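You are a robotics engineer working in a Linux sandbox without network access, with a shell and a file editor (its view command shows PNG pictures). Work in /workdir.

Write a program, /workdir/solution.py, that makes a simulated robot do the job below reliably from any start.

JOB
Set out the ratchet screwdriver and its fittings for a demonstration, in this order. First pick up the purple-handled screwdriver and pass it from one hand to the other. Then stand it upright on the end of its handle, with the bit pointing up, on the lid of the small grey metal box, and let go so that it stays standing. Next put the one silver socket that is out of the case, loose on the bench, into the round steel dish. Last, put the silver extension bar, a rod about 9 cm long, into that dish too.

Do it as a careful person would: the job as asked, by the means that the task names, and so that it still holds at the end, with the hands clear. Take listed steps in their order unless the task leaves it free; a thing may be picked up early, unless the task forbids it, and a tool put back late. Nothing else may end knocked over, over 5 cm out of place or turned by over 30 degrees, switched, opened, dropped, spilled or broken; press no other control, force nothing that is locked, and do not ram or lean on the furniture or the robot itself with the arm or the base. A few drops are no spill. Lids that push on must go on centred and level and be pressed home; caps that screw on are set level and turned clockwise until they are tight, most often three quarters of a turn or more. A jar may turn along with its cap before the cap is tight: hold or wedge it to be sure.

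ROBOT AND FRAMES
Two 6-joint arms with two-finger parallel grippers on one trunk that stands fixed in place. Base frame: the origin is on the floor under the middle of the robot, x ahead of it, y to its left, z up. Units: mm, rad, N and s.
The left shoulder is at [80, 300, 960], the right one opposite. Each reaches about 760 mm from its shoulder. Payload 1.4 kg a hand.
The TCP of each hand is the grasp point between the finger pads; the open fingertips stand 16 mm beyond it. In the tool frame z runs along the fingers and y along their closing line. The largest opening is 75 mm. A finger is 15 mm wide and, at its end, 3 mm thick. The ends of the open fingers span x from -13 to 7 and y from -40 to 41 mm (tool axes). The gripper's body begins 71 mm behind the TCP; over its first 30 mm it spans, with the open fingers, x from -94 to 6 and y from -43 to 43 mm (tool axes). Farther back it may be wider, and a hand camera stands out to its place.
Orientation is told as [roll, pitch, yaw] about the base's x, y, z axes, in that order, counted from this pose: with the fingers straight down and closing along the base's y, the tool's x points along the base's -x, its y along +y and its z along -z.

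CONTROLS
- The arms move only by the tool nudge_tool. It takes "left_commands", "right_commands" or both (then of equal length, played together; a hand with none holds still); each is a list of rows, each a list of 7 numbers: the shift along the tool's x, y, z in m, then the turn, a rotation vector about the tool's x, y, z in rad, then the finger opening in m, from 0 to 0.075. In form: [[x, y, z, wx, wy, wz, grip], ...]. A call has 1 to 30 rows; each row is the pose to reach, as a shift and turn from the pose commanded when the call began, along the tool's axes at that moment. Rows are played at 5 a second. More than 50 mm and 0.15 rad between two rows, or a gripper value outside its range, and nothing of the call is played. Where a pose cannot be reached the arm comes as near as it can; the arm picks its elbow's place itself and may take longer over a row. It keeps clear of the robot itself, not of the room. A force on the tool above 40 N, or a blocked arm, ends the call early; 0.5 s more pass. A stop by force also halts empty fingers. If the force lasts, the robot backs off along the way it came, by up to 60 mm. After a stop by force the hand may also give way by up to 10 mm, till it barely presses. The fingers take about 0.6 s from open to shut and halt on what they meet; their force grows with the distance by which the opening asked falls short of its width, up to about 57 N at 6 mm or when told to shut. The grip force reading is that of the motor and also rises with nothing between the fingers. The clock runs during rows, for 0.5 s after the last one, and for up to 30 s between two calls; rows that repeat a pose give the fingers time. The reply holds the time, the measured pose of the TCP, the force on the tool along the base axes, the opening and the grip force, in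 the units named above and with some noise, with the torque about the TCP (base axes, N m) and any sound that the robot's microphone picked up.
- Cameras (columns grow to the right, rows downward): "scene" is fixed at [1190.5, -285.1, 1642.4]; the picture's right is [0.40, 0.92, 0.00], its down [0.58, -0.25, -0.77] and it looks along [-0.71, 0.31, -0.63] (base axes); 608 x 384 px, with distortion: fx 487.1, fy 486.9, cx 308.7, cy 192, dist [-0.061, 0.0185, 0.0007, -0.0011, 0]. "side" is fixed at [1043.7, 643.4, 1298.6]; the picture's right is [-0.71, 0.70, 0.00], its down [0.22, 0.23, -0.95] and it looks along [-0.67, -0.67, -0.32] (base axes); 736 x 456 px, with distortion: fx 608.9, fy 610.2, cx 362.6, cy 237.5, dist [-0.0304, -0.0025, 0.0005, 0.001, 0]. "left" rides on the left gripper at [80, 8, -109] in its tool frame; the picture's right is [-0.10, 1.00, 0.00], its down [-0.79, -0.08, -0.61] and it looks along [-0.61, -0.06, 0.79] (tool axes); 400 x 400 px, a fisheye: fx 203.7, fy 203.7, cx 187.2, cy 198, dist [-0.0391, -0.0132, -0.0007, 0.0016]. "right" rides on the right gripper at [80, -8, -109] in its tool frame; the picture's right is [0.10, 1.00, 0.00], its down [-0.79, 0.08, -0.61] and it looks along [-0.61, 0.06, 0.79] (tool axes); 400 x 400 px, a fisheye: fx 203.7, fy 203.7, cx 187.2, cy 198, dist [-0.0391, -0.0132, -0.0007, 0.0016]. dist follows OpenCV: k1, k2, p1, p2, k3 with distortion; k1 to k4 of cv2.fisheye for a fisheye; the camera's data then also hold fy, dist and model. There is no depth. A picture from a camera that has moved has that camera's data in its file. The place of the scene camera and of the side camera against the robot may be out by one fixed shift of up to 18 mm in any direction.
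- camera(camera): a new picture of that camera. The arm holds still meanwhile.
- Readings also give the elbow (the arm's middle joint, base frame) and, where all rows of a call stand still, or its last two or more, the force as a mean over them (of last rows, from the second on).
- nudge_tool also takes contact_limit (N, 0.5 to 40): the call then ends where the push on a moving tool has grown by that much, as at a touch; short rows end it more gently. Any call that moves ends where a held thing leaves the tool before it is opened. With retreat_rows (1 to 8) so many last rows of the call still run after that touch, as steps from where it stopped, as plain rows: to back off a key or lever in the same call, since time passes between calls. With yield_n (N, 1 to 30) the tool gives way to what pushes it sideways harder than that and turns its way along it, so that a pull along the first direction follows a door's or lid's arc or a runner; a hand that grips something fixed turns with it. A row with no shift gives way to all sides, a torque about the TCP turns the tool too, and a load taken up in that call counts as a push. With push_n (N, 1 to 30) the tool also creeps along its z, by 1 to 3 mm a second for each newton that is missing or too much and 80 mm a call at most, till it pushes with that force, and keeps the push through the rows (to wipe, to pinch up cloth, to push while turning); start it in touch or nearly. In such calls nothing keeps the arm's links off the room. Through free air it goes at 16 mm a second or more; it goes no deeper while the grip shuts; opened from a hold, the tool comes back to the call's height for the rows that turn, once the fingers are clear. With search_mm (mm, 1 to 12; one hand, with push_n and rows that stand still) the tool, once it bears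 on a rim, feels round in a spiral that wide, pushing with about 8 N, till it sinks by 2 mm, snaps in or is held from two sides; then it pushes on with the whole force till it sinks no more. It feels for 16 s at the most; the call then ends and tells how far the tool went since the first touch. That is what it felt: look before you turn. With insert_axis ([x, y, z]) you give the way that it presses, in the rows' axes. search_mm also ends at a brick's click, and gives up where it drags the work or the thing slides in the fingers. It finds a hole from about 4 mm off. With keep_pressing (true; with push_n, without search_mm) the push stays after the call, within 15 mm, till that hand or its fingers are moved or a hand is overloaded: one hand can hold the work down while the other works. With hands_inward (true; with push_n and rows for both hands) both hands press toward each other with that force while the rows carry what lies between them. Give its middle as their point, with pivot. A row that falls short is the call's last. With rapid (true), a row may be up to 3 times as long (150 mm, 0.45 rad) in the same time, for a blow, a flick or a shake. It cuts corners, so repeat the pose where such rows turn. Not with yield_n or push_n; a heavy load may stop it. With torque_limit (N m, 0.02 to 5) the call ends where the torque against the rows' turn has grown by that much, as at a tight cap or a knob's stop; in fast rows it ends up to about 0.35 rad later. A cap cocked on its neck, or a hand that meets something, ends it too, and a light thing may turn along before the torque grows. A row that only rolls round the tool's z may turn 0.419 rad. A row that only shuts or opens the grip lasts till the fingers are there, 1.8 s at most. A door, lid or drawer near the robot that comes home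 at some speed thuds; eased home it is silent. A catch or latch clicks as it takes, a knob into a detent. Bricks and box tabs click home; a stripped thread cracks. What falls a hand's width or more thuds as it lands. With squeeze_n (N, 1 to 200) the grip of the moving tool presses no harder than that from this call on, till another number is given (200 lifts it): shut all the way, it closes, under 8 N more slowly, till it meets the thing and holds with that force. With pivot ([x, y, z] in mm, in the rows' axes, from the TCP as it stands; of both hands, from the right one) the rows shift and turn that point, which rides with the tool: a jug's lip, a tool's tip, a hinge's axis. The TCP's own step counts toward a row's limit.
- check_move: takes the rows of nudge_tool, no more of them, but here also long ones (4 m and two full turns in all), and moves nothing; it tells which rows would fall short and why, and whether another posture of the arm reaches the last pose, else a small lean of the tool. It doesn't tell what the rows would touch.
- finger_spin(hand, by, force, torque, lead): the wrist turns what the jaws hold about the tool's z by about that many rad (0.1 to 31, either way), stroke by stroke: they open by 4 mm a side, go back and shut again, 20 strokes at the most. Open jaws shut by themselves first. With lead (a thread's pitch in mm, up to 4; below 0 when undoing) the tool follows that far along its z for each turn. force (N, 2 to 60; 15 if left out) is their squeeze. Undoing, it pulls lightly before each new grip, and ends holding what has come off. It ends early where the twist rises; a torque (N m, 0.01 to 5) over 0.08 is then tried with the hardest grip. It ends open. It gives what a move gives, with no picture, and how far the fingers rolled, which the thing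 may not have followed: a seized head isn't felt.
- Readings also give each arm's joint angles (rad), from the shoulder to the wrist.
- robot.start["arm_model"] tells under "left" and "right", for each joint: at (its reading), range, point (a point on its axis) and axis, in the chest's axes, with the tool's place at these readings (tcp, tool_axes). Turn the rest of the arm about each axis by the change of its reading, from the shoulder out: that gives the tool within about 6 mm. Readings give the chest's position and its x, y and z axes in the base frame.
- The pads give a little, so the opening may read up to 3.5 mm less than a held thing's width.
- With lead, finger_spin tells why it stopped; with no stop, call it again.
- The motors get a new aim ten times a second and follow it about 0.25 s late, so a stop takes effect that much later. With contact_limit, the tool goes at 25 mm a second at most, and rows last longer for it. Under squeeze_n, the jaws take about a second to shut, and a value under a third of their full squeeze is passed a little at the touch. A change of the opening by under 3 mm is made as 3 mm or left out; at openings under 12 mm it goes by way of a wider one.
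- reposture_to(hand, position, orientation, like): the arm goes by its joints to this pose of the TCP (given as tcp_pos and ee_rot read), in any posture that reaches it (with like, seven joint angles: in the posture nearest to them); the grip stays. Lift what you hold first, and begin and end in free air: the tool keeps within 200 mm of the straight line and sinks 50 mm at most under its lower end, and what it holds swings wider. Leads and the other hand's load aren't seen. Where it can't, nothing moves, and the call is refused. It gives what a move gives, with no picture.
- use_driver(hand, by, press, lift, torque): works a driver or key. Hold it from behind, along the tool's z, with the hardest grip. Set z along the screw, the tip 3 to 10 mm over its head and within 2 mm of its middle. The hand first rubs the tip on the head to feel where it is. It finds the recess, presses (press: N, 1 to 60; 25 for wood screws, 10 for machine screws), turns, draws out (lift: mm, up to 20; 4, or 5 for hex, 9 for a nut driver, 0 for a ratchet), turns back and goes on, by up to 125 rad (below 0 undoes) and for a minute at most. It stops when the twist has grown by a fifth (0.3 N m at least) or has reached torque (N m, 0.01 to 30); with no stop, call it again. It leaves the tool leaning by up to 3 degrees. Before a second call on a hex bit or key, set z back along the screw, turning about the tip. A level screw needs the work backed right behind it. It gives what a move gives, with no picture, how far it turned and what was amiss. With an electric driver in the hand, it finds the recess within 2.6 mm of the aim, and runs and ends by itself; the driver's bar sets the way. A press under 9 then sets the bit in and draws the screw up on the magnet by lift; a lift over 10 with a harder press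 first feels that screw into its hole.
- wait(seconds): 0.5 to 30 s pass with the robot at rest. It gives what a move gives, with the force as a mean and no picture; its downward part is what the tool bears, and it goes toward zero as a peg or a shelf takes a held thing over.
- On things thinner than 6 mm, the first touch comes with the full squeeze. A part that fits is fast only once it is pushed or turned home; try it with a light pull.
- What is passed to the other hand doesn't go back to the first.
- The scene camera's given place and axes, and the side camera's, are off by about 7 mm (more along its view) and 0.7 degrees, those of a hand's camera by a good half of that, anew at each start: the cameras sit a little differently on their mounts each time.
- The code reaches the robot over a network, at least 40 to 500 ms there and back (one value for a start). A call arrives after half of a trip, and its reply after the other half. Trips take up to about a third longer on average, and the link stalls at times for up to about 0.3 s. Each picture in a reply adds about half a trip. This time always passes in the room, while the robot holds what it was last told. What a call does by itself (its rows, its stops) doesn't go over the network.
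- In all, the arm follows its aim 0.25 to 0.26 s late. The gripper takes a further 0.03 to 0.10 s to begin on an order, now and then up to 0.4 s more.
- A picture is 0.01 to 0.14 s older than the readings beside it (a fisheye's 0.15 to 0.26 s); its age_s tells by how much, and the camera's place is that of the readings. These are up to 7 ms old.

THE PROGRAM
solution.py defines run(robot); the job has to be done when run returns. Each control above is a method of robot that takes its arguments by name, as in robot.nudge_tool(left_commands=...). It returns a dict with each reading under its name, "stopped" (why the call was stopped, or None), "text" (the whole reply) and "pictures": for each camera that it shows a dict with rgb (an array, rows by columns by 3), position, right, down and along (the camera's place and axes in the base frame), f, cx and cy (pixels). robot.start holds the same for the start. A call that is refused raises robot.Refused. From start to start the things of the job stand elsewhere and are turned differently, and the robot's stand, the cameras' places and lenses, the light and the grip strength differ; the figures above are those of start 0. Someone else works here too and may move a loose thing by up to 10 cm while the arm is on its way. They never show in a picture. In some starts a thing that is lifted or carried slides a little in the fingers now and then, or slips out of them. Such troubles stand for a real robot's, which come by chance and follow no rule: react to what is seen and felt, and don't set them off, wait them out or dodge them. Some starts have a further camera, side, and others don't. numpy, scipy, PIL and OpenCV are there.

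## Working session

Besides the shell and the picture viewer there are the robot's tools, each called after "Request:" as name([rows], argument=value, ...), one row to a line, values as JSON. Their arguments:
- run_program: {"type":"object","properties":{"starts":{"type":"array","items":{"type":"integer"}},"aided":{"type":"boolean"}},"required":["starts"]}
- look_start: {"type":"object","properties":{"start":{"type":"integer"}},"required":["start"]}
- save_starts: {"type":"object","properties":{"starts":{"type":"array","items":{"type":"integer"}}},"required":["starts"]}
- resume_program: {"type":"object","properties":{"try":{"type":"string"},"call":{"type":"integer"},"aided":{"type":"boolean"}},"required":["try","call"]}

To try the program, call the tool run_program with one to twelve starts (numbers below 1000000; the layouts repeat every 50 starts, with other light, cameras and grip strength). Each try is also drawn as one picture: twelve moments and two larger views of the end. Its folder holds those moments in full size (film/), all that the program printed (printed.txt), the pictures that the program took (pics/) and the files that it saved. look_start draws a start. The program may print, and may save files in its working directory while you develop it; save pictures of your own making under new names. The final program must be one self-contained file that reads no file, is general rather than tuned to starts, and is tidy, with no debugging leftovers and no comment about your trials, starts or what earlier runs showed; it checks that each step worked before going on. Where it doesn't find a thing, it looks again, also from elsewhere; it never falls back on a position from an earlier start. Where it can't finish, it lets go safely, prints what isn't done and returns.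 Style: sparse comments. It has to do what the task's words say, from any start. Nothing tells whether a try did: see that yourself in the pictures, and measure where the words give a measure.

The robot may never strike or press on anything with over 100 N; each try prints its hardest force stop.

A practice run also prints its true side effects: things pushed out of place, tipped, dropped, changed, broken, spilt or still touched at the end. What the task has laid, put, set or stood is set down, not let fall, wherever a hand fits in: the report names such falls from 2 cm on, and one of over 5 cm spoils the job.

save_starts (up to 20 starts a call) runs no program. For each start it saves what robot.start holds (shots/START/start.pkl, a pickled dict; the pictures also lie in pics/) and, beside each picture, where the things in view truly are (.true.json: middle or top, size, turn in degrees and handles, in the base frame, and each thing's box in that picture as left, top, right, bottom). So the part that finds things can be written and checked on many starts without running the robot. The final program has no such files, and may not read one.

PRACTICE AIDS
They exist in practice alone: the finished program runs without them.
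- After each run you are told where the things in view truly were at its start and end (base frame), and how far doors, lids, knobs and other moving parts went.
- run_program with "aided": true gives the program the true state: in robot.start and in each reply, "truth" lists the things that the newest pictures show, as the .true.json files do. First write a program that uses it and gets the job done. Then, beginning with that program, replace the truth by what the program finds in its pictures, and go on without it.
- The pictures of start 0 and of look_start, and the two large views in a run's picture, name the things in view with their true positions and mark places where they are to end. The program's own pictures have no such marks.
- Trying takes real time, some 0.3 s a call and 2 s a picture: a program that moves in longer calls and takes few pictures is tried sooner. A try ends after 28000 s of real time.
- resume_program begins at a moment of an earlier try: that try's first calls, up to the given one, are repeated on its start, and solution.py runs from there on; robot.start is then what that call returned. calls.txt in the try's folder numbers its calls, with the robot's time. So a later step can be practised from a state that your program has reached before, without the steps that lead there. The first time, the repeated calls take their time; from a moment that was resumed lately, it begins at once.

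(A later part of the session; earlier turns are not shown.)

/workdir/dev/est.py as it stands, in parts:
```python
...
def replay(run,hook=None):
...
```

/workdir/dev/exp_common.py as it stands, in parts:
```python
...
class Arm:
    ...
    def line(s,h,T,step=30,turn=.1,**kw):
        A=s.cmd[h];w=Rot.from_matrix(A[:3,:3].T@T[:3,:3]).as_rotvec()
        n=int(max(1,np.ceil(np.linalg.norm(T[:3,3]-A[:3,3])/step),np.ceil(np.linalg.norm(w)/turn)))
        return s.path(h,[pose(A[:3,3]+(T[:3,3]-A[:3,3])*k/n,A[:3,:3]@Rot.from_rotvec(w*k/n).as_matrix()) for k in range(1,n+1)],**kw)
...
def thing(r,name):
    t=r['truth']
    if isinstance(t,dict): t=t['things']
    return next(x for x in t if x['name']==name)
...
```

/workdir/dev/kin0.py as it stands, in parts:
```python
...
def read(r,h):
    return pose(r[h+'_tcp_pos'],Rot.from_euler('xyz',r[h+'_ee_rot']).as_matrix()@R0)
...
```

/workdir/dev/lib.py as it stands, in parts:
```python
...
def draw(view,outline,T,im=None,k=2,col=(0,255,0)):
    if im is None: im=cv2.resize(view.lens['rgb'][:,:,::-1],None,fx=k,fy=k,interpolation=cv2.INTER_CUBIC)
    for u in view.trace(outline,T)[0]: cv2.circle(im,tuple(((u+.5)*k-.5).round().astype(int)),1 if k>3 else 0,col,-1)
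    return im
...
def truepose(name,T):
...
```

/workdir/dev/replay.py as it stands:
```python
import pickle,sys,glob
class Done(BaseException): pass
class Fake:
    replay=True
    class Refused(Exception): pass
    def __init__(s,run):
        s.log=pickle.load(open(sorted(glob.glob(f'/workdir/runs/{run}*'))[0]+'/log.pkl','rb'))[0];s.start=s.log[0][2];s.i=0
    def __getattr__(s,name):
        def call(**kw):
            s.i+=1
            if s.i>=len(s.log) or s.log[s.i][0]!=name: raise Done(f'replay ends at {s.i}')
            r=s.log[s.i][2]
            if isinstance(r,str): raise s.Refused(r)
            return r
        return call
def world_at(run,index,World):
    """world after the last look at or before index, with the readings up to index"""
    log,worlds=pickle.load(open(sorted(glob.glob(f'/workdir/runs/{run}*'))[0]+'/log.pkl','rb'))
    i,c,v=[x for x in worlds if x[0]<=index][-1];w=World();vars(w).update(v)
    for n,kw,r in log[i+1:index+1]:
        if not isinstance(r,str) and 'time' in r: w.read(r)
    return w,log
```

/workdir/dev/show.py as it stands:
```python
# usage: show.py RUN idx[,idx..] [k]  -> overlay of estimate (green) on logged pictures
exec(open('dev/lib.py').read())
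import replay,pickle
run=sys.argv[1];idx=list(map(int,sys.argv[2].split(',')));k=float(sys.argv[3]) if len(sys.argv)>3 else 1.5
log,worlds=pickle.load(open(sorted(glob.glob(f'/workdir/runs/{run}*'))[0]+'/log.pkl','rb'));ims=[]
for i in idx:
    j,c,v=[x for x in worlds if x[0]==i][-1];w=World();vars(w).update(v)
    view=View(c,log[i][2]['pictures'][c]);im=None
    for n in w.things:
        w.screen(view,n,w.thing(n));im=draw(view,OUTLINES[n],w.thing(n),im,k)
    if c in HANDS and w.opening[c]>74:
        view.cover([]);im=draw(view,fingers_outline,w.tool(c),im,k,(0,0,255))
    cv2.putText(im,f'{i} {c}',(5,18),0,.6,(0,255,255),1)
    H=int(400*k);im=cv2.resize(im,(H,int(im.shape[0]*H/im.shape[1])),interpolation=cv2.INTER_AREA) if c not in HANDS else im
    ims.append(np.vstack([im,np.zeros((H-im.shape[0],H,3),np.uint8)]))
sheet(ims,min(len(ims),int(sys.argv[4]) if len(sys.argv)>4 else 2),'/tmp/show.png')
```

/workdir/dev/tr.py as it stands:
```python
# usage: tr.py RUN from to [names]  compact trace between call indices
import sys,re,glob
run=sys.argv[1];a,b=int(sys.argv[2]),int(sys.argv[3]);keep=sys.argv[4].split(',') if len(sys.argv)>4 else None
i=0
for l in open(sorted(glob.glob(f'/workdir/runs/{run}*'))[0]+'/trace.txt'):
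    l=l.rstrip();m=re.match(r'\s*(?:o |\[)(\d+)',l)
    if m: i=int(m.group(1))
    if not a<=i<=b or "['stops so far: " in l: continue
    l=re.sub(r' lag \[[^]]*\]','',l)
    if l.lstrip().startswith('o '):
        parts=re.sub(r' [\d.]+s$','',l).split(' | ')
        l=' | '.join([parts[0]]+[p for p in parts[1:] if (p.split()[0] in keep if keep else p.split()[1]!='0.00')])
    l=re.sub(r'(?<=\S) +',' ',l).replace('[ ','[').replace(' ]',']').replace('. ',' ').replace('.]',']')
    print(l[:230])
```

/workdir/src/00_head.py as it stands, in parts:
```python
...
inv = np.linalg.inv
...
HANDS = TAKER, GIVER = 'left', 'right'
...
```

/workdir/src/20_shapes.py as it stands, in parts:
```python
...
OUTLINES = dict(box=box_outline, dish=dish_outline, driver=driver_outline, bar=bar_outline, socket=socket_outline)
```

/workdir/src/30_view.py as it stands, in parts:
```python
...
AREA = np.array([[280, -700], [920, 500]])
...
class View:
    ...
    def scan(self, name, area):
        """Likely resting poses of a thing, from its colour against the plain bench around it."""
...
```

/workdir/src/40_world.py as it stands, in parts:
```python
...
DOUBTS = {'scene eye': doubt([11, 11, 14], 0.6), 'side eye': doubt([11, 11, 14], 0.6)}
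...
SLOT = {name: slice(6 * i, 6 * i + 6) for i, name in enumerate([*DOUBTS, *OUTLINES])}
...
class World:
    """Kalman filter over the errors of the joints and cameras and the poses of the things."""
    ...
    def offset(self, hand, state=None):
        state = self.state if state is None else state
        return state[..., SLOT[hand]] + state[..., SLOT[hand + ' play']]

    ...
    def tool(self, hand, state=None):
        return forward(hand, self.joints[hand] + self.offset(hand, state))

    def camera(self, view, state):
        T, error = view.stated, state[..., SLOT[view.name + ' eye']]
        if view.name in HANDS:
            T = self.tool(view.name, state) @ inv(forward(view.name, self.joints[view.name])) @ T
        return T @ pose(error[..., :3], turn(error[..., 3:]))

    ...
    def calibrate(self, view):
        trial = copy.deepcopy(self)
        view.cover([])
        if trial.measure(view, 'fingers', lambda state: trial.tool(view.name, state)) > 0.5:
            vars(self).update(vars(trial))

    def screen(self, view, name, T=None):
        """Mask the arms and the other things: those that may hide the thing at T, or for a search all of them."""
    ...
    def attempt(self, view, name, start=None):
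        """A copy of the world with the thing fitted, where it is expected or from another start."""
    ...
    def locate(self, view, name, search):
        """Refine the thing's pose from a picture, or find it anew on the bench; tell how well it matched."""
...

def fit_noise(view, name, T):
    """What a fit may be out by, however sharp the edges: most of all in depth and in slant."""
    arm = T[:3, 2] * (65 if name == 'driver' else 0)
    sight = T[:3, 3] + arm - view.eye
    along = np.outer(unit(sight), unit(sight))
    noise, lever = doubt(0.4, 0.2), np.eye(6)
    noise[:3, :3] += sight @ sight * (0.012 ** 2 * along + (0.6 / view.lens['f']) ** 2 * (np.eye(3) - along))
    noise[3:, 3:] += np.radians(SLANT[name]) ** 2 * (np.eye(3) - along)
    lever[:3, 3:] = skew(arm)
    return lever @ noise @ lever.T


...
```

Request:
run_program(starts=[3,5,6,7,8,9], aided=true)

```text
start 3: the program ran to its end; ended at 385 s after 205 calls; force stops 0; side effects: none; picture: runs/013_start3/film.png
truly, at the start (base frame, mm): ratchet screwdriver middle [452.0, -400.0, 916.0], turned -90.0 degrees; box cover plate middle [480.0, 100.0, 941.0], turned -90.0 degrees; thirteen millimetre socket middle [403.0, -86.0, 912.0], turned -156.0 degrees; steel parts dish middle [790.0, 57.0, 921.0], turned 133.0 degrees; extension bar middle [624.0, -119.0, 906.0], turned -90.0 degrees; front cover screw middle [452.0, 148.0, 941.0], turned -90.0 degrees; ratchet collar middle [513.0, -400.0, 917.0], turned to -0.0 degrees (shut -24.0, open 24.0); die-cast box middle [480.0, 100.0, 920.0], turned -90.0 degrees; magnetic bit holder middle [560.0, -400.0, 919.0], turned to -0.0 degrees (shut 0.0, open 360.0); back cover screw middle [508.0, 52.0, 941.0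], turned -90.0 degrees; cross-head bit middle [606.0, -400.0, 920.0], turned -90.0 degrees
truly, at the end (base frame, mm): ratchet screwdriver middle [480.0, 98.0, 997.0], turned -16.0 degrees; box cover plate middle [480.0, 100.0, 941.0], turned -90.0 degrees; thirteen millimetre socket middle [761.0, 89.0, 926.0], turned -173.0 degrees; steel parts dish middle [790.0, 57.0, 921.0], turned 133.0 degrees; extension bar middle [774.0, 81.0, 941.0], turned 73.0 degrees; magnetic bit holder middle [480.0, 98.0, 1105.0], turned to -0.0 degrees (shut 0.0, open 360.0); ratchet collar middle [480.0, 98.0, 1057.0], turned to -0.0 degrees (shut -24.0, open 24.0); cross-head bit middle [480.0, 98.0, 1151.0], turned -16.0 degrees; die-cast box middle [480.0, 100.0, 920.0], turned -90.0 degrees
truly, parts that move: ratchet collar turns from -24 (shut) to 24 (open) degrees: -0 at the start, -0 to -0 on the way, -0 at the end; magnetic bit holder turns from 0 (shut) to 360 (open) degrees: -0 at the start, -0 to -0 on the way, -0 at the end; clear bit cover turns from 0 (shut) to 200 (open) degrees: 200 at the start, 200 to 200 on the way, 200 at the end; purple case lid turns from 0 (shut) to 191 (open) degrees: 190.6 at the start, 190.6 to 190.6 on the way, 190.6 at the end
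Trouble: the bar is seen to lie elsewhere.
calls 206 t 382.4

start 5: the program ran to its end; ended at 316 s after 164 calls; force stops 0; side effects: none; picture: runs/013_start5/film.png
truly, at the start (base frame, mm): ratchet screwdriver middle [452.0, -300.0, 916.0], turned -90.0 degrees; box cover plate middle [480.0, 200.0, 941.0], turned -90.0 degrees; thirteen millimetre socket middle [532.0, -43.0, 912.0], turned -90.0 degrees; steel parts dish middle [732.0, 224.0, 921.0], turned -93.0 degrees; extension bar middle [624.0, -19.0, 906.0], turned -90.0 degrees; die-cast box middle [480.0, 200.0, 920.0], turned -90.0 degrees; ratchet collar middle [513.0, -300.0, 917.0], turned to -0.0 degrees (shut -24.0, open 24.0); back cover screw middle [508.0, 152.0, 941.0], turned -90.0 degrees; magnetic bit holder middle [560.0, -300.0, 919.0], turned to -0.0 degrees (shut 0.0, open 360.0); cross-head bit middle [606.0, -300.0, 920.0], turned -90.0 degrees
truly, at the end (base frame, mm): ratchet screwdriver middle [481.0, 199.0, 997.0], turned -5.0 degrees; box cover plate middle [480.0, 200.0, 941.0], turned -90.0 degrees; thirteen millimetre socket middle [736.0, 252.0, 926.0], turned -58.0 degrees; steel parts dish middle [732.0, 224.0, 921.0], turned -93.0 degrees; extension bar middle [727.0, 220.0, 920.0], turned -108.0 degrees; magnetic bit holder middle [481.0, 199.0, 1105.0], turned to 0.0 degrees (shut 0.0, open 360.0); ratchet collar middle [481.0, 199.0, 1057.0], turned to 0.0 degrees (shut -24.0, open 24.0); cross-head bit middle [481.0, 199.0, 1151.0], turned -5.0 degrees; die-cast box middle [480.0, 200.0, 920.0], turned -90.0 degrees; back cover screw middle [508.0, 152.0, 941.0], turned -90.0 degrees
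truly, parts that move: ratchet collar turns from -24 (shut) to 24 (open) degrees: -0 at the start, -0 to -0 on the way, 0 at the end; magnetic bit holder turns from 0 (shut) to 360 (open) degrees: -0 at the start, -0 to -0 on the way, 0 at the end; clear bit cover turns from 0 (shut) to 200 (open) degrees: 200 at the start, 200 to 200 on the way, 200 at the end; purple case lid turns from 0 (shut) to 191 (open) degrees: 190.6 at the start, 190.6 to 190.6 on the way, 190.6 at the end
Trouble: the socket is seen to lie elsewhere.
calls 165 t 313.4

start 6: the program ran to its end; ended at 350 s after 200 calls; force stops 0; side effects: none; picture: runs/013_start6/film.png
truly, at the start (base frame, mm): ratchet screwdriver middle [452.0, -400.0, 916.0], turned -90.0 degrees; box cover plate middle [480.0, 100.0, 941.0], turned -90.0 degrees; thirteen millimetre socket middle [455.0, -51.0, 912.0], turned 137.0 degrees; steel parts dish middle [768.0, 105.0, 921.0], turned -83.0 degrees; extension bar middle [624.0, -119.0, 906.0], turned -90.0 degrees; front cover screw middle [452.0, 148.0, 941.0], turned -90.0 degrees; ratchet collar middle [513.0, -400.0, 917.0], turned to -0.0 degrees (shut -24.0, open 24.0); die-cast box middle [480.0, 100.0, 920.0], turned -90.0 degrees; magnetic bit holder middle [560.0, -400.0, 919.0], turned to -0.0 degrees (shut 0.0, open 360.0); back cover screw middle [508.0, 52.0, 941.0], turned -90.0 degrees; cross-head bit middle [606.0, -400.0, 920.0], turned -90.0 degrees
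truly, at the end (base frame, mm): ratchet screwdriver middle [480.0, 98.0, 997.0], turned -16.0 degrees; box cover plate middle [480.0, 100.0, 941.0], turned -90.0 degrees; thirteen millimetre socket middle [729.0, 98.0, 926.0], turned 171.0 degrees; steel parts dish middle [768.0, 106.0, 921.0], turned -81.0 degrees; extension bar middle [779.0, 130.0, 920.0], turned -123.0 degrees; front cover screw middle [452.0, 148.0, 941.0], turned -90.0 degrees; magnetic bit holder middle [480.0, 98.0, 1105.0], turned to 0.0 degrees (shut 0.0, open 360.0); ratchet collar middle [480.0, 98.0, 1057.0], turned to 0.0 degrees (shut -24.0, open 24.0); cross-head bit middle [480.0, 98.0, 1151.0], turned -16.0 degrees; die-cast box middle [480.0, 100.0, 920.0], turned -90.0 degrees; back cover screw middle [508.0, 52.0, 941.0], turned -90.0 degrees
truly, parts that move: ratchet collar turns from -24 (shut) to 24 (open) degrees: -0 at the start, -0 to -0 on the way, 0 at the end; magnetic bit holder turns from 0 (shut) to 360 (open) degrees: -0 at the start, -0 to -0 on the way, 0 at the end; clear bit cover turns from 0 (shut) to 200 (open) degrees: 200 at the start, 200 to 200 on the way, 200 at the end; purple case lid turns from 0 (shut) to 191 (open) degrees: 190.6 at the start, 190.6 to 190.6 on the way, 190.6 at the end
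Trouble: the socket is seen to lie elsewhere.
calls 201 t 349.1

start 7: the program ran to its end; ended at 377 s after 190 calls; force stops 0; side effects: none; picture: runs/013_start7/film.png
truly, at the start (base frame, mm): ratchet screwdriver middle [452.0, -300.0, 916.0], turned -90.0 degrees; box cover plate middle [480.0, 200.0, 941.0], turned -90.0 degrees; thirteen millimetre socket middle [548.0, 124.0, 912.0], turned -107.0 degrees; steel parts dish middle [672.0, 282.0, 921.0], turned -122.0 degrees; extension bar middle [624.0, -19.0, 906.0], turned -90.0 degrees; front cover screw middle [452.0, 248.0, 941.0], turned -90.0 degrees; die-cast box middle [480.0, 200.0, 920.0], turned -90.0 degrees; ratchet collar middle [513.0, -300.0, 917.0], turned to -0.0 degrees (shut -24.0, open 24.0); magnetic bit holder middle [560.0, -300.0, 919.0], turned to -0.0 degrees (shut 0.0, open 360.0); back cover screw middle [508.0, 152.0, 941.0], turned -90.0 degrees; cross-head bit middle [606.0, -300.0, 920.0], turned -90.0 degrees
truly, at the end (base frame, mm): ratchet screwdriver middle [462.0, 204.0, 961.0], turned 16.0 degrees; box cover plate middle [480.0, 200.0, 941.0], turned -90.0 degrees; thirteen millimetre socket middle [548.0, 124.0, 912.0], turned -107.0 degrees; steel parts dish middle [672.0, 282.0, 921.0], turned -122.0 degrees; extension bar middle [624.0, -19.0, 906.0], turned -90.0 degrees; front cover screw middle [452.0, 248.0, 941.0], turned -90.0 degrees; die-cast box middle [480.0, 200.0, 920.0], turned -90.0 degrees; ratchet collar middle [477.0, 146.0, 960.0], turned to -0.0 degrees (shut -24.0, open 24.0); back cover screw middle [508.0, 152.0, 941.0], turned -90.0 degrees; magnetic bit holder middle [489.0, 100.0, 959.0], turned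 to -0.0 degrees (shut 0.0, open 360.0); cross-head bit middle [501.0, 55.0, 959.0], turned 16.0 degrees
truly, parts that move: ratchet collar turns from -24 (shut) to 24 (open) degrees: -0 at the start, -0 to -0 on the way, -0 at the end; magnetic bit holder turns from 0 (shut) to 360 (open) degrees: -0 at the start, -0 to -0 on the way, -0 at the end; purple case lid turns from 0 (shut) to 191 (open) degrees: 190.6 at the start, 190.6 to 190.6 on the way, 190.6 at the end
Trouble: there is no room to stand the screwdriver.
Trouble: the box is seen to lie elsewhere.
Trouble: the box is seen to lie elsewhere.
Trouble: the box is seen to lie elsewhere.
Trouble: the box is seen to lie elsewhere.
Trouble: the box is seen to lie elsewhere.
Trouble: the box is seen to lie elsewhere.
Trouble: the box is seen to lie elsewhere.
Not done: passing the screwdriver and standing it on the box; putting the socket in the dish; putting the extension bar in the dish; leaving the screwdriver standing with the hands clear.
calls 191 t 377.4

start 8: the program ran to its end; ended at 316 s after 160 calls; force stops 0; side effects: extension bar was let fall 2 cm into its place; picture: runs/013_start8/film.png
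truly, at the start (base frame, mm): ratchet screwdriver middle [452.0, -400.0, 916.0], turned -90.0 degrees; box cover plate middle [480.0, 100.0, 941.0], turned -90.0 degrees; thirteen millimetre socket middle [549.0, 25.0, 912.0], turned 140.0 degrees; steel parts dish middle [707.0, 78.0, 921.0], turned -92.0 degrees; extension bar middle [624.0, -119.0, 906.0], turned -90.0 degrees; front cover screw middle [452.0, 148.0, 941.0], turned -90.0 degrees; ratchet collar middle [513.0, -400.0, 917.0], turned to -0.0 degrees (shut -24.0, open 24.0); die-cast box middle [480.0, 100.0, 920.0], turned -90.0 degrees; magnetic bit holder middle [560.0, -400.0, 919.0], turned to -0.0 degrees (shut 0.0, open 360.0); back cover screw middle [508.0, 52.0, 941.0], turned -90.0 degrees; cross-head bit middle [606.0, -400.0, 920.0], turned -90.0 degrees
truly, at the end (base frame, mm): ratchet screwdriver middle [491.0, 124.0, 997.0], turned 2.0 degrees; box cover plate middle [480.0, 100.0, 941.0], turned -90.0 degrees; thirteen millimetre socket middle [685.0, 121.0, 926.0], turned 118.0 degrees; steel parts dish middle [706.0, 80.0, 921.0], turned -91.0 degrees; extension bar middle [699.0, 63.0, 920.0], turned -63.0 degrees; magnetic bit holder middle [491.0, 124.0, 1105.0], turned to -0.0 degrees (shut 0.0, open 360.0); ratchet collar middle [491.0, 124.0, 1057.0], turned to 0.0 degrees (shut -24.0, open 24.0); front cover screw middle [452.0, 148.0, 941.0], turned -90.0 degrees; cross-head bit middle [491.0, 124.0, 1151.0], turned 2.0 degrees; die-cast box middle [480.0, 100.0, 920.0], turned -90.0 degrees; back cover screw middle [508.0, 52.0, 941.0], turned -90.0 degrees
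truly, parts that move: ratchet collar turns from -24 (shut) to 24 (open) degrees: -0 at the start, -0 to -0 on the way, 0 at the end; magnetic bit holder turns from 0 (shut) to 360 (open) degrees: -0 at the start, -0 to -0 on the way, -0 at the end; clear bit cover turns from 0 (shut) to 200 (open) degrees: 200 at the start, 200 to 200 on the way, 200 at the end; purple case lid turns from 0 (shut) to 191 (open) degrees: 190.6 at the start, 190.6 to 190.6 on the way, 190.6 at the end

calls 161 t 312.7

start 9: the program ran to its end; ended at 344 s after 188 calls; force stops 0; side effects: none; picture: runs/013_start9/film.png
truly, at the start (base frame, mm): ratchet screwdriver middle [452.0, -400.0, 916.0], turned -90.0 degrees; box cover plate middle [480.0, 100.0, 941.0], turned -90.0 degrees; thirteen millimetre socket middle [378.0, -76.0, 912.0], turned -41.0 degrees; steel parts dish middle [625.0, 143.0, 921.0], turned 93.0 degrees; extension bar middle [624.0, -119.0, 906.0], turned -90.0 degrees; front cover screw middle [452.0, 148.0, 941.0], turned -90.0 degrees; ratchet collar middle [513.0, -400.0, 917.0], turned to -0.0 degrees (shut -24.0, open 24.0); die-cast box middle [480.0, 100.0, 920.0], turned -90.0 degrees; magnetic bit holder middle [560.0, -400.0, 919.0], turned to -0.0 degrees (shut 0.0, open 360.0); back cover screw middle [508.0, 52.0, 941.0], turned -90.0 degrees; cross-head bit middle [606.0, -400.0, 920.0], turned -90.0 degrees
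truly, at the end (base frame, mm): ratchet screwdriver middle [482.0, 99.0, 997.0], turned -4.0 degrees; box cover plate middle [480.0, 100.0, 941.0], turned -90.0 degrees; thirteen millimetre socket middle [615.0, 106.0, 926.0], turned -38.0 degrees; steel parts dish middle [625.0, 143.0, 921.0], turned 94.0 degrees; extension bar middle [622.0, 135.0, 920.0], turned -121.0 degrees; front cover screw middle [452.0, 148.0, 941.0], turned -90.0 degrees; magnetic bit holder middle [482.0, 99.0, 1105.0], turned to -0.0 degrees (shut 0.0, open 360.0); ratchet collar middle [482.0, 99.0, 1057.0], turned to -0.0 degrees (shut -24.0, open 24.0); cross-head bit middle [482.0, 99.0, 1151.0], turned -4.0 degrees; die-cast box middle [480.0, 100.0, 920.0], turned -90.0 degrees; back cover screw middle [508.0, 52.0, 941.0], turned -90.0 degrees
truly, parts that move: ratchet collar turns from -24 (shut) to 24 (open) degrees: -0 at the start, -0 to -0 on the way, -0 at the end; magnetic bit holder turns from 0 (shut) to 360 (open) degrees: -0 at the start, -0 to -0 on the way, -0 at the end; clear bit cover turns from 0 (shut) to 200 (open) degrees: 200 at the start, 200 to 200 on the way, 200 at the end; purple case lid turns from 0 (shut) to 191 (open) degrees: 190.6 at the start, 190.6 to 190.6 on the way, 190.6 at the end

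calls 189 t 342.1
```

```bash
cd /workdir; python3 dev/tr.py 013_start7 0 200 box | grep -E "box|Trouble|\*|\[[0-9]+ t" | cut -c1-110 | head -70
```

```text
o 0 scene | box 0.66 [-10.5 -5.2 -0]
o 0 side | box 0.64 [-3.7 -8 0.1]
[0 t0] begin
 o 5 left | box 0.65 [-5.2 -3.4 0.1]
 o 6 right | box 0.00 [-6 -1.9 0.1]
[6 t15] set_driver
 * plan_spots (26, -10) (26, 10) (0, 0) (-26, 10) (-26, -10)
 [6 t15] find driver
  o 7 scene | box 0.68 [-6.4 -1.9 0.1]
  o 8 side | box 0.62 [-6.2 -2.1 0.1]
 * plan_grasp [39.02 0 0.5 1] 0.5
 [8 t15] pick right driver offer
  * plan_grasp [39.02 0 0.5 1] 0.5
  o 11 right | box 0.00 [-6.2 -2 0.1]
  o 12 scene | box 0.68 [-6.3 -2.2 0.1]
  o 13 side | box 0.62 [-6.3 -2.2 0.1]
  o 16 right | box 0.00 [-6.3 -2.2 0.1]
  o 17 scene | box 0.68 [-6.3 -2.2 0.1]
  o 18 side | box 0.62 [-6.3 -2.3 0.1]
  o 23 right | box 0.00 [-6.3 -2.3 0.1]
  o 24 scene | box 0.68 [-6.3 -2.3 0.1]
  o 25 side | box 0.62 [-6.3 -2.4 0.1]
  [28 t60] seize right driver offer
  o 33 right | box 0.00 [-6.3 -2.4 0.1]
 [33 t67] hand_over
  * plan_offer [478.52 -92.06 974.95] 2.4
  o 37 right | box 0.00 [-6.3 -2.4 0.1]
  * plan_take [78.05 1.1 -0.06] 2.9
  o 39 left | box 0.00 [-8.4 -2.6 0.1]
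  * plan_take [78.04 1.1 -0.06] 2.8
  o 41 left | box 0.00 [-8.1 -2.8 0.1]
  * plan_take [78.01 1.08 -0.06] 2.9
  o 43 left | box 0.00 [-7.6 -3 0.1]
  * plan_take [78.03 1.05 -0.06] 3.0
  [47 t94] seize left driver stand
  o 56 left | box 0.00 [-7.6 -3 0.1]
 [56 t107] stand
  [57 t111] find box
   o 58 scene | box 0.66 [-7.6 -2.9 0.1]
   o 59 side | box 0.60 [-7.6 -3 0.1]
  * plan_stand ((-26, -10), np.float64(0.33385922867547085)) 254.7
Trouble: there is no room to stand the screwdriver.
[59 t111] clear
[59 t111] set_driver
 [59 t111] relay left driver left stand
  * plan_relay [442.13 303.27 1.61] 13.8
  o 62 left | box 0.72 [-9 -2.1 0.1]
  [66 t131] release left driver
  o 69 left | box 0.63 [-8.9 -1.6 0.1]
 [69 t135] find driver
  o 70 scene | box 0.67 [-9.6 -1.8 0.2]
  o 71 side | box 0.62 [-10 -1.2 0.2]
 * plan_grasp [77.99 -0.01 -0.06 1] 1.0
 [71 t135] pick left driver stand
  * plan_grasp [77.99 -0.01 -0.06 1] 1.0
  o 74 left | box 0.57 [-10.3 -1.2 0.2]
  o 77 left | box 0.00 [-10.4 -1.2 0.3]
  o 82 left | box 0.00 [-10.5 -1.2 0.3]
  [84 t154] seize left driver stand
  o 87 left | box 0.62 [-10.6 -1.2 0.3]
 [87 t158] stand
  [87 t158] find box
   o 88 scene | box 0.68 [-10.6 -1.2 0.3]
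   o 89 side | box 0.61 [-10.6 -1.2 0.3]
  * plan_stand ((26, -10), np.float64(-0.5695824656640739)) 0.9
  o 94 left | box 0.82 [-11.6 -0.7 0.4]
  * plan_view [378.75 168.45 1084.06] 1.7
  o 96 right | box 0.00 [-11.6 -0.7 0.4]
  o 97 scene | box 0.63 [-11.7 -0.6 0.4]
  o 98 side | box 0.57 [-11.7 -0.5 0.4]
```

```bash
cd /workdir; python3 dev/tr.py 013_start7 6 60 driver | grep -vE "scene|side|plan_take" | cut -c1-130; python3 dev/tr.py 013_start7 94 112 driver,box | cut -c1-170
```

```text
 o 6 right | driver 0.52 [130.6 -31.5 -0.1]
[6 t15] set_driver
 * plan_spots (26, -10) (26, 10) (0, 0) (-26, 10) (-26, -10)
 [6 t15] find driver
 * plan_grasp [39.02 0 0.5 1] 0.5
 [8 t15] pick right driver offer
   clasp right 75 -> 75.0
  * plan_grasp [39.02 0 0.5 1] 0.5
   travel right x1 to [418 -304 979] err [-0.2 0.3 5.2] [0.3 -0.9 0.5] w 75.0 F [-0 -1 2]
  o 11 right | driver 0.00 [-7.5 -4.3 -0.1]
   slide right x1 to [421 -305 961] err [0.4 0.6 -0.5] [0.3 0.3 0] w 75.0 F [-0 -1 1]
   slide right x1 to [424 -305 945] err [0.2 -0 -1.5] [-0.1 0.1 -0] w 75.0 F [-4 -1 -0]
  o 16 right | driver 0.00 [-7.8 -4.8 -0.1]
   slide right x4 to [428 -306 928] err [-0.8 -0.5 5.1] [-0.1 -0.4 -0.2] w 74.8 F [-2 1 17]
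  o 23 right | driver 0.00 [-8 -5.3 -0.1]
   slide right x3 to [429 -306 919] err [-3.1 -0.5 7.5] [-0.1 -0.2 -0.2] w 74.8 F [-12 1 28]
  [28 t60] seize right driver offer
    clasp right 0 -> 33.4
   slide right x3 to [417 -308 987] err [-2.2 0.9 0.3] [0.3 0.6 0.3] w 33.1 F [0 1 -3]
  o 33 right | driver 0.00 [-7.9 -17 10]
 [33 t67] hand_over
   clasp left 75 -> 75.0
  * plan_offer [478.52 -92.06 974.95] 2.4
   travel right x1 to [479 -92 975] err [4.1 -4.5 6.8] [-0.3 -0.8 -1.6] w 33.1 F [1 -1 0]
   slide right x1 to [479 -92 975] err [1.2 -0.4 0.7] [-0.2 -0.3 -0.2] w 33.1 F [0 -1 -1]
  o 37 right | driver 0.00 [-20 -2.8 19.7]
   travel left x1 to [515 -12 1013] err [-1.7 1 2.5] [0.4 -0.9 0.3] w 75.0 F [-3 2 -0]
  o 39 left | driver 0.44 [-17.1 -10.2 11.1]
   slide left x1 to [519 -53 981] err [0.5 -1.2 0.5] [-0.7 0.1 -0.8] w 75.0 F [-7 3 -1]
  o 41 left | driver 0.44 [-15.8 -11.4 10.3]
   slide left x1 to [522 -90 961] err [-0.2 1.6 0.6] [0 0.3 0.2] w 75.0 F [-5 3 0]
  o 43 left | driver 0.41 [-14.9 -12.6 9.7]
   slide left x4 to [523 -91 960] err [1.7 -0.2 1.7] [-0.7 -0.3 -0.2] w 74.8 F [5 0 3]
  [47 t94] seize left driver stand
    clasp left 0 -> 30.1
   clasp right 46 -> 46.2
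   slide right x1 to [442 -159 1000] err [3.6 5.5 7.9] [0.6 -2 1.5] w 46.0 F [4 1 -1]
   clasp right 75 -> 75.0
   slide left x4 to [519 -91 964] err [5.9 -2.4 10.5] [-1.2 -2.7 0.2] w 30.1 F [8 -4 -2]
  o 56 left | driver 0.58 [1 -5.2 17.9]
 [56 t107] stand
   travel right x1 to [330 -330 1090] err [-1.1 3.2 -1.6] [0.7 0.2 0.2] w 75.0 F [-0 1 -3]
  [57 t111] find box
  * plan_stand ((-26, -10), np.float64(0.33385922867547085)) 254.7
Trouble: there is no room to stand the screwdriver.
[59 t111] clear
[59 t111] set_driver
 [59 t111] relay left driver left stand
  * plan_relay [442.13 303.27 1.61] 13.8
   travel left x2 to [440 367 979] err [5.9 -5.1 6.9] [-0.7 -2.2 -0.1] w 30.1 F [3 1 -0]
  o 94 left | box 0.82 [-11.6 -0.7 0.4] | driver 0.68 [-11.6 2.1 2] tilt[2.5 -1.3] true[2.2 -0.4] z971.5
  * plan_view [378.75 168.45 1084.06] 1.7
   travel right x1 to [379 168 1084] err [1.3 -6.9 3.9] [-0.8 -0.1 0] w 75.0 F [-1 -3 0]
  o 96 right | box 0.00 [-11.6 -0.7 0.4] | driver 0.00 [-11.8 1.7 2.6] tilt[2.5 -1.3] true[2.2 -0.7] z970.5
  o 97 scene | box 0.63 [-11.7 -0.6 0.4] | driver 0.79 [-11.7 1.4 2.3] tilt[2.6 -1.3] true[2.2 -0.7] z970.5
  o 98 side | box 0.57 [-11.7 -0.5 0.4] | driver 0.53 [-10.8 0.8 2.4] tilt[2.2 -1] true[2.2 -0.7] z970.5
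   slide left x2 to [479 226 1042] err [0.5 -0.2 0.4] [-0 -0.2 0] w 31.3 F [-1 0 0]
  * plan_view [469.17 120.13 1091.09] 0.4
   travel right x1 to [469 120 1091] err [1.3 5.3 -1.5] [0.1 -0.7 -0.6] w 75.0 F [2 3 2]
  o 102 right | box 0.67 [44.5 106.3 -0] | driver 0.00 [-9.8 1.5 2.9] tilt[-0.1 0] true[0.4 0.4] z960.5
Trouble: the box is seen to lie elsewhere.
[102 t189] clear
  clasp right 75 -> 75.0
  slide right x1 to [460 63 1113] err [2.1 1.1 -5.9] [-0.4 0.6 0] w 75.0 F [5 3 4]
  travel right x1 to [330 -330 1090] err [-0.1 2 3.4] [0.2 -1 1] w 75.0 F [2 -0 2]
[105 t198] set_driver
 [105 t198] stand
  [105 t198] find box
   o 106 scene | box 0.00 [44.5 106.3 -0]
   o 107 side | box 0.00 [44.4 106.4 -0]
   o 108 right | box 0.00 [44.5 106.4 -0]
   o 109 scene | box 0.00 [44.4 106.5 -0]
   o 110 side | box 0.00 [44.4 106.5 -0]
   * plan_view [408.79 -171.74 1024.37] 0.0
    travel right x1 to [409 -172 1024] err [-4.4 -4.6 0.4] [-0.3 0.5 -0.5] w 75.0 F [-2 -2 -1]
   o 112 right | box 0.00 [44.4 106.5 -0] | driver 0.00 [-10.4 1.5 2.7] tilt[0 -0] true[0.4 0.4] z959.5
    travel right x1 to [330 -330 1090] err [6 -1.1 1.5] [-0.7 -0.3 -0.2] w 75.0 F [3 -1 3]
   * plan_view [551.38 -149.04 1018.17] 0.1
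    travel right x1 to [551 -149 1018] err [-1 -3.5 6.3] [0.9 -0.7 0.4] w 75.0 F [2 -1 1]
```

```bash
cd /workdir; OMP_NUM_THREADS=1 python3 dev/show.py 013_start7 6,11,43,56,96,102 1 3
```

```text
(no output)
```

View /tmp/show.png

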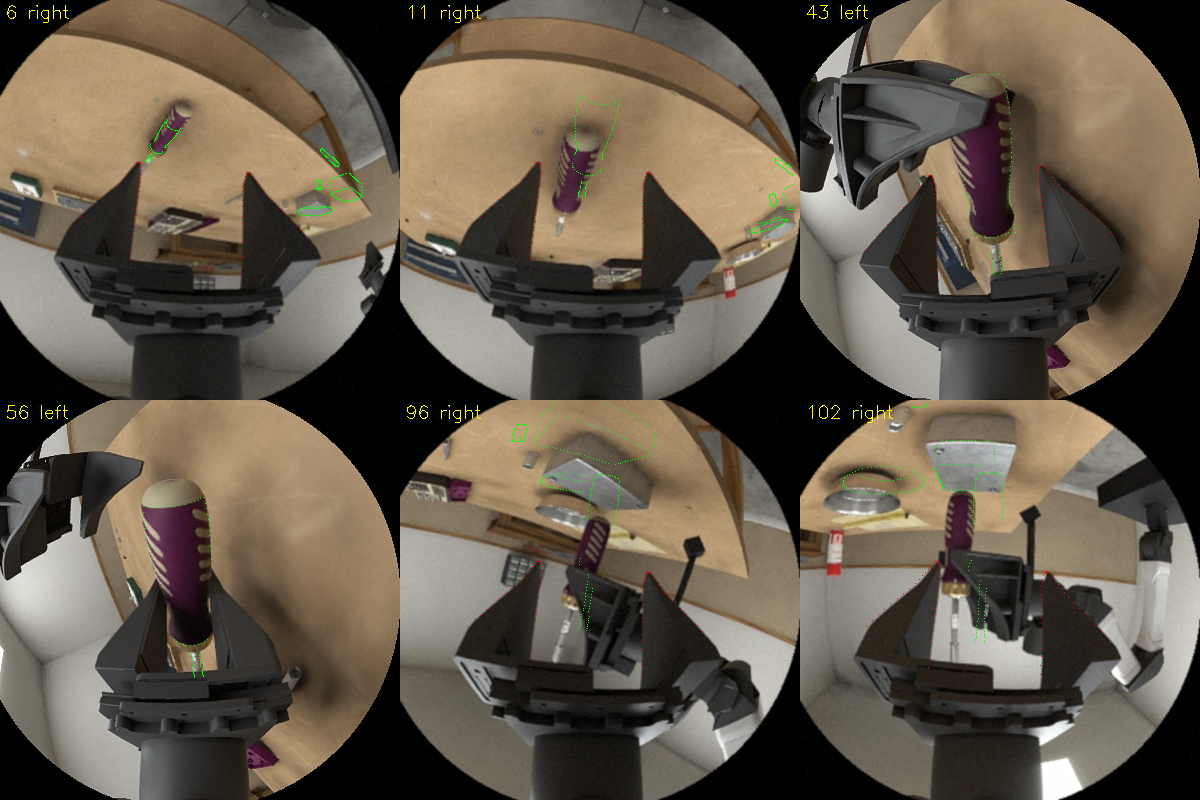

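```bash
cd /workdir; grep -E "^ *o (0|5|6|7) " runs/013_start7/trace.txt | tr -s ' '; cat > /tmp/t.py <<'EOF'
exec(open('dev/pts.py').read().split("if __name__")[0])
import replay
w,log=replay.world_at('013_start7',5,World)
v=View('right',log[6][2]['pictures']['right']);w.calibrate(v)
print(np.degrees(w.offset('right')),w.state[SLOT['right eye']][:3],np.degrees(w.state[SLOT['right eye']][3:]))
v.camera=w.camera(v,w.state);im=None
for n in w.things:
    w.screen(v,n,w.thing(n));im=draw(v,OUTLINES[n],w.thing(n),im,2)
for n in w.things:
    m,t=w.attempt(v,n);print(n,m,np.degrees(t.offset('right')))
cv2.imwrite('/tmp/show.png',im[100:550])
EOF
OMP_NUM_THREADS=1 python3 /tmp/t.py
```

```text
o 0 scene | box 0.66 [-10.5 -5.2 -0. ] | dish 0.84 [-8.7 -4.4 0. ] | driver 0.62 [-8.4 -8.1 -0.1] | bar 0.60 [-8.8 -6.9 -0.2] | socket 0.56 [-8.3 -6.5 -0. ] 2.8s
o 0 right 0.0s
o 0 left 0.0s
o 0 side | box 0.64 [-3.7 -8. 0.1] | dish 0.80 [-1.9 -7. 0.1] | driver 0.69 [ -2.9 -10. -0.1] | bar 0.57 [-3.4 -8.4 -0.2] | socket 0.56 [-2.4 -7.8 -0.2] 1.1s
 o 5 left | box 0.65 [-5.2 -3.4 0.1] | dish 0.81 [-3.3 -2.8 0.1] | driver 0.74 [-6.6 -6.3 -0.1] | bar 0.77 [-5.8 -4.4 -0.3] | socket 0.00 [-4.3 -3.5 -0.2] 1.2s
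 o 6 right | box 0.00 [-6. -1.9 0.1] | dish 0.50 [-4.2 -1. 0.1] | driver 0.52 [130.6 -31.5 -0.1] | bar 0.53 [-193.2 33.1 -0.2] | socket 0.00 [-5. -1.9 -0.2] 3.5s
 o 7 scene | box 0.68 [-6.4 -1.9 0.1] | dish 0.84 [-4.6 -1.3 0.1] | driver 0.64 [-7.4 -4.3 -0.1] 0.9s
[-0. -0. -0. -0. -0. -0.] [-3.26  5.3   7.64] [ 0.   -0.05 -0.36]
box 0.18199672860939575 [-0.03 -0.38 -0.95 -3.24 -0.17  0.38]
dish 0.5038009034029589 [-0.89 -0.44 -0.68 -3.3   3.5   1.35]
driver 0.21949671315400654 [-0.09 -0.27 -0.11  0.2   0.61 -1.61]
bar 0.0 [-0.07  0.64  0.81  1.69  1.9  -2.69]
socket 0.30762177223022247 [-0.16  0.77  0.86  1.78  2.5  -1.77]
```

View /tmp/show.png

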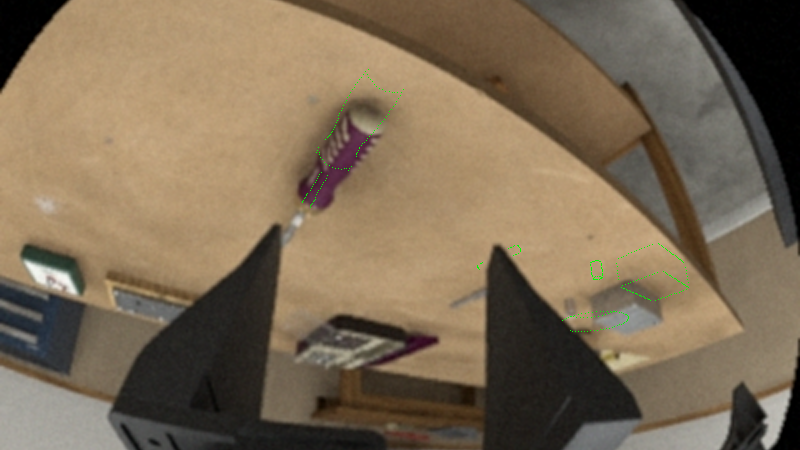

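```bash
cd /workdir; python3 - <<'EOF'
p='/workdir/src/40_world.py';s=open(p).read()
s=s.replace('''

def fit_noise(''','''
    def register(self, view):
        """Tie a hand's camera to the things afresh: begin with each big one in turn, and keep what explains most."""
        self.spread[SLOT[view.name], SLOT[view.name]] += DOUBTS[view.name]
        known, outcomes = [name for name in OUTLINES if name in self.things], []
        for first in {'box', 'dish', 'driver'}.intersection(known):
            trial = copy.deepcopy(self)
            match = trial.locate(view, first, True)
            outcomes.append((match + sum(trial.locate(view, name, False) for name in known if name != first), trial))
        if outcomes:
            vars(self).update(vars(max(outcomes, key=lambda outcome: outcome[0])[1]))


def fit_noise(''')
open(p,'w').write(s)
EOF
cat > dev/t_reg.py <<'EOF'
# first-look registration under large joint errors; usage: t_reg.py SEED static(0/1) RUN..
exec(open('dev/lib.py').read())
import pickle,time
rng=np.random.default_rng(int(sys.argv[1]));static=int(sys.argv[2])
def rel(w,h,T):
    return inv(w.tool(h))@w.thing(T)
for run in sys.argv[3:]:
    log,worlds=pickle.load(open(sorted(glob.glob(f'/workdir/runs/{run}*'))[0]+'/log.pkl','rb'))
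    truth={t['name']:t for r in [log[0][2]] for t in r['truth']};line=run
    for trial in range(3):
        w=World();w.read(log[0][2])
        for c,p in log[0][2]['pictures'].items():
            v=View(c,p)
            if c in HANDS: w.calibrate(v)
            elif v.usable and static:
                for n in OUTLINES: w.locate(v,n,True)
        cams=[i for i,l in enumerate(log) if l[0]=='camera'][:2]
        for l in log[1:cams[0]]: w.read(l[2])
        line+=' ||'
        for k,h in enumerate(HANDS):
            if trial:
                d=rng.normal(size=6)*np.radians([.7,1,1,2.2,1.6,2.6]);w.state[SLOT[h]]=np.radians(ref[h])+d*np.radians(rng.uniform(6,9))/np.hypot(d[1:4].sum(),d[4])/(1 if abs(d[1:4].sum())+abs(d[4])>.04 else 3)
        for i in cams:
            h=log[i][1]['camera'];v=View(h,log[i][2]['pictures'][h]);w.calibrate(v);w.register(v)
            m=[w.locate(v,n,True) for n in OUTLINES];line+=f' {sum(x>0 for x in m)}'
        off={h:np.degrees(w.offset(h)) for h in HANDS}
        if not trial: ref=off;line+=' '+' '.join(str(np.round([o[0],o[1:4].sum(),o[4],o[5]],1)) for o in off.values())
        else: line+=' d '+' '.join('%.1f'%np.hypot((off[h]-ref[h])[1:4].sum(),(off[h]-ref[h])[4]) for h in HANDS)
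        line+=' e%.0f'%max(np.linalg.norm(w.thing(n)[:3,3]-truepose(n,truth)[:3,3]) if n in w.things else 999 for n in OUTLINES)
    print(' '.join(line.split()),flush=True)
EOF
(OMP_NUM_THREADS=1 python3 dev/t_reg.py 0 1 013_start7 013_start3 013_start5 013_start6 013_start8 > /tmp/a.txt & OMP_NUM_THREADS=1 python3 dev/t_reg.py 1 1 013_start9 012_start2 012_start15 011_start25 011_start1 >/tmp/b.txt; wait; cat /tmp/a.txt /tmp/b.txt)
```

```text
013_start7 || 4 3 [ 0.1 3. -0.9 -3.3] [-1. -4.4 3.1 1.1] e206 || 4 4 d 0.7 11.1 e22 || 4 4 d 0.2 10.1 e18
013_start3 || 5 5 [ 1.2 0.6 2.3 -1.1] [-0.8 0.6 -0. -2.1] e6 || 5 5 d 0.8 0.5 e581 || 5 5 d 2.7 0.3 e8
013_start5 || 5 5 [ 0.6 -0.2 0.2 -1.5] [-0.9 -3.9 -0.4 1.3] e7 || 3 4 d 4.9 1.1 e122 || 5 3 d 0.3 3.6 e97
013_start6 || 5 4 [ 0.9 3. -0.1 0.3] [-1. 3.2 -1.7 -1.8] e14 || 5 4 d 0.5 0.5 e17 || 5 4 d 1.0 1.3 e21
013_start8 || 4 5 [ 1.1 -1.9 1.6 -0.7] [-0.8 1.9 -0.7 0.6] e8 || 4 5 d 1.3 0.2 e7 || 4 5 d 0.3 0.2 e11
013_start9 || 5 5 [0.2 1.5 0.6 0.6] [-1. -1.6 0. -2.7] e3 || 5 5 d 2.3 0.4 e7 || 5 5 d 0.5 1.1 e7
012_start2 || 4 5 [ 0.2 -1.4 -1.2 -1. ] [-0.6 -0.7 1.5 1.2] e3 || 0 5 d 2.9 0.6 e3 || 4 5 d 0.4 0.6 e6
012_start15 || 5 5 [ 0.4 0.4 1.5 -1.9] [-0.1 0.6 1.3 -0.9] e7 || 5 5 d 0.5 1.1 e10 || 5 5 d 2.1 1.8 e20
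011_start25 || 5 5 [ 0.9 -2.7 -0.5 2.3] [0.5 4.6 1. 0.4] e8 || 5 5 d 1.5 0.3 e7 || 5 5 d 0.5 0.6 e8
011_start1 || 5 5 [ 1.2 -1.3 -0.5 -3.4] [-0.7 0.5 0. -1.1] e4 || 5 4 d 0.3 6.5 e258 || 5 5 d 0.3 0.4 e6
```

```bash
cd /workdir; cat > /tmp/t.py <<'EOF'
exec(open('dev/pts.py').read().split("if __name__")[0])
import replay
w,log=replay.world_at('013_start7',5,World)
v=View('right',log[6][2]['pictures']['right']);w.calibrate(v)
w.spread[SLOT['right'],SLOT['right']]+=DOUBTS['right']
for first in('box','dish','driver'):
    t=copy.deepcopy(w);v.camera=t.camera(v,t.state);t.screen(v,first)
    print(first,[(round(float(m),2),T[:2,3].round()) for m,T in v.scan(first,AREA)],w.thing(first)[:2,3])
    m=t.locate(v,first,True);o=np.degrees(t.offset('right'));print('  ',m,o,t.thing(first)[:3,3],[round(t.locate(v,n,False),2) for n in OUTLINES if n!=first],np.degrees(t.offset('right')))
EOF
OMP_NUM_THREADS=1 python3 /tmp/t.py
```

```text
box [(0.47, array([628., 408.])), (0.41, array([320., -68.])), (0.39, array([304.,  52.])), (0.34, array([576., 360.]))] [474.82 196.65]
   0.7508739602598536 [ 0.42  0.37  0.37  5.21  1.43 -3.4 ] [475.27 196.3  900.07] [0.0, 0.59, 0.81, 0.7] [ 0.68  0.62 -0.25  5.26  1.56 -3.64]
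dish [(0.47, array([628., 380.])), (0.4, array([604., 296.])), (0.24, array([328., -48.]))] [668.69 279.22]
   0.0 [-0. -0. -0. -0. -0. -0.] [668.69 279.22 900.13] [0.75, 0.59, 0.81, 0.7] [ 0.68  0.62 -0.25  5.26  1.56 -3.64]
driver [(0.27, array([ 431., -295.]))] [ 391.94 -306.27]
   0.0 [-0. -0. -0. -0. -0. -0.] [ 391.94 -306.27  914.54] [0.75, 0.0, 0.81, 0.7] [ 0.48  0.79  0.55  4.41  1.1  -3.72]
```

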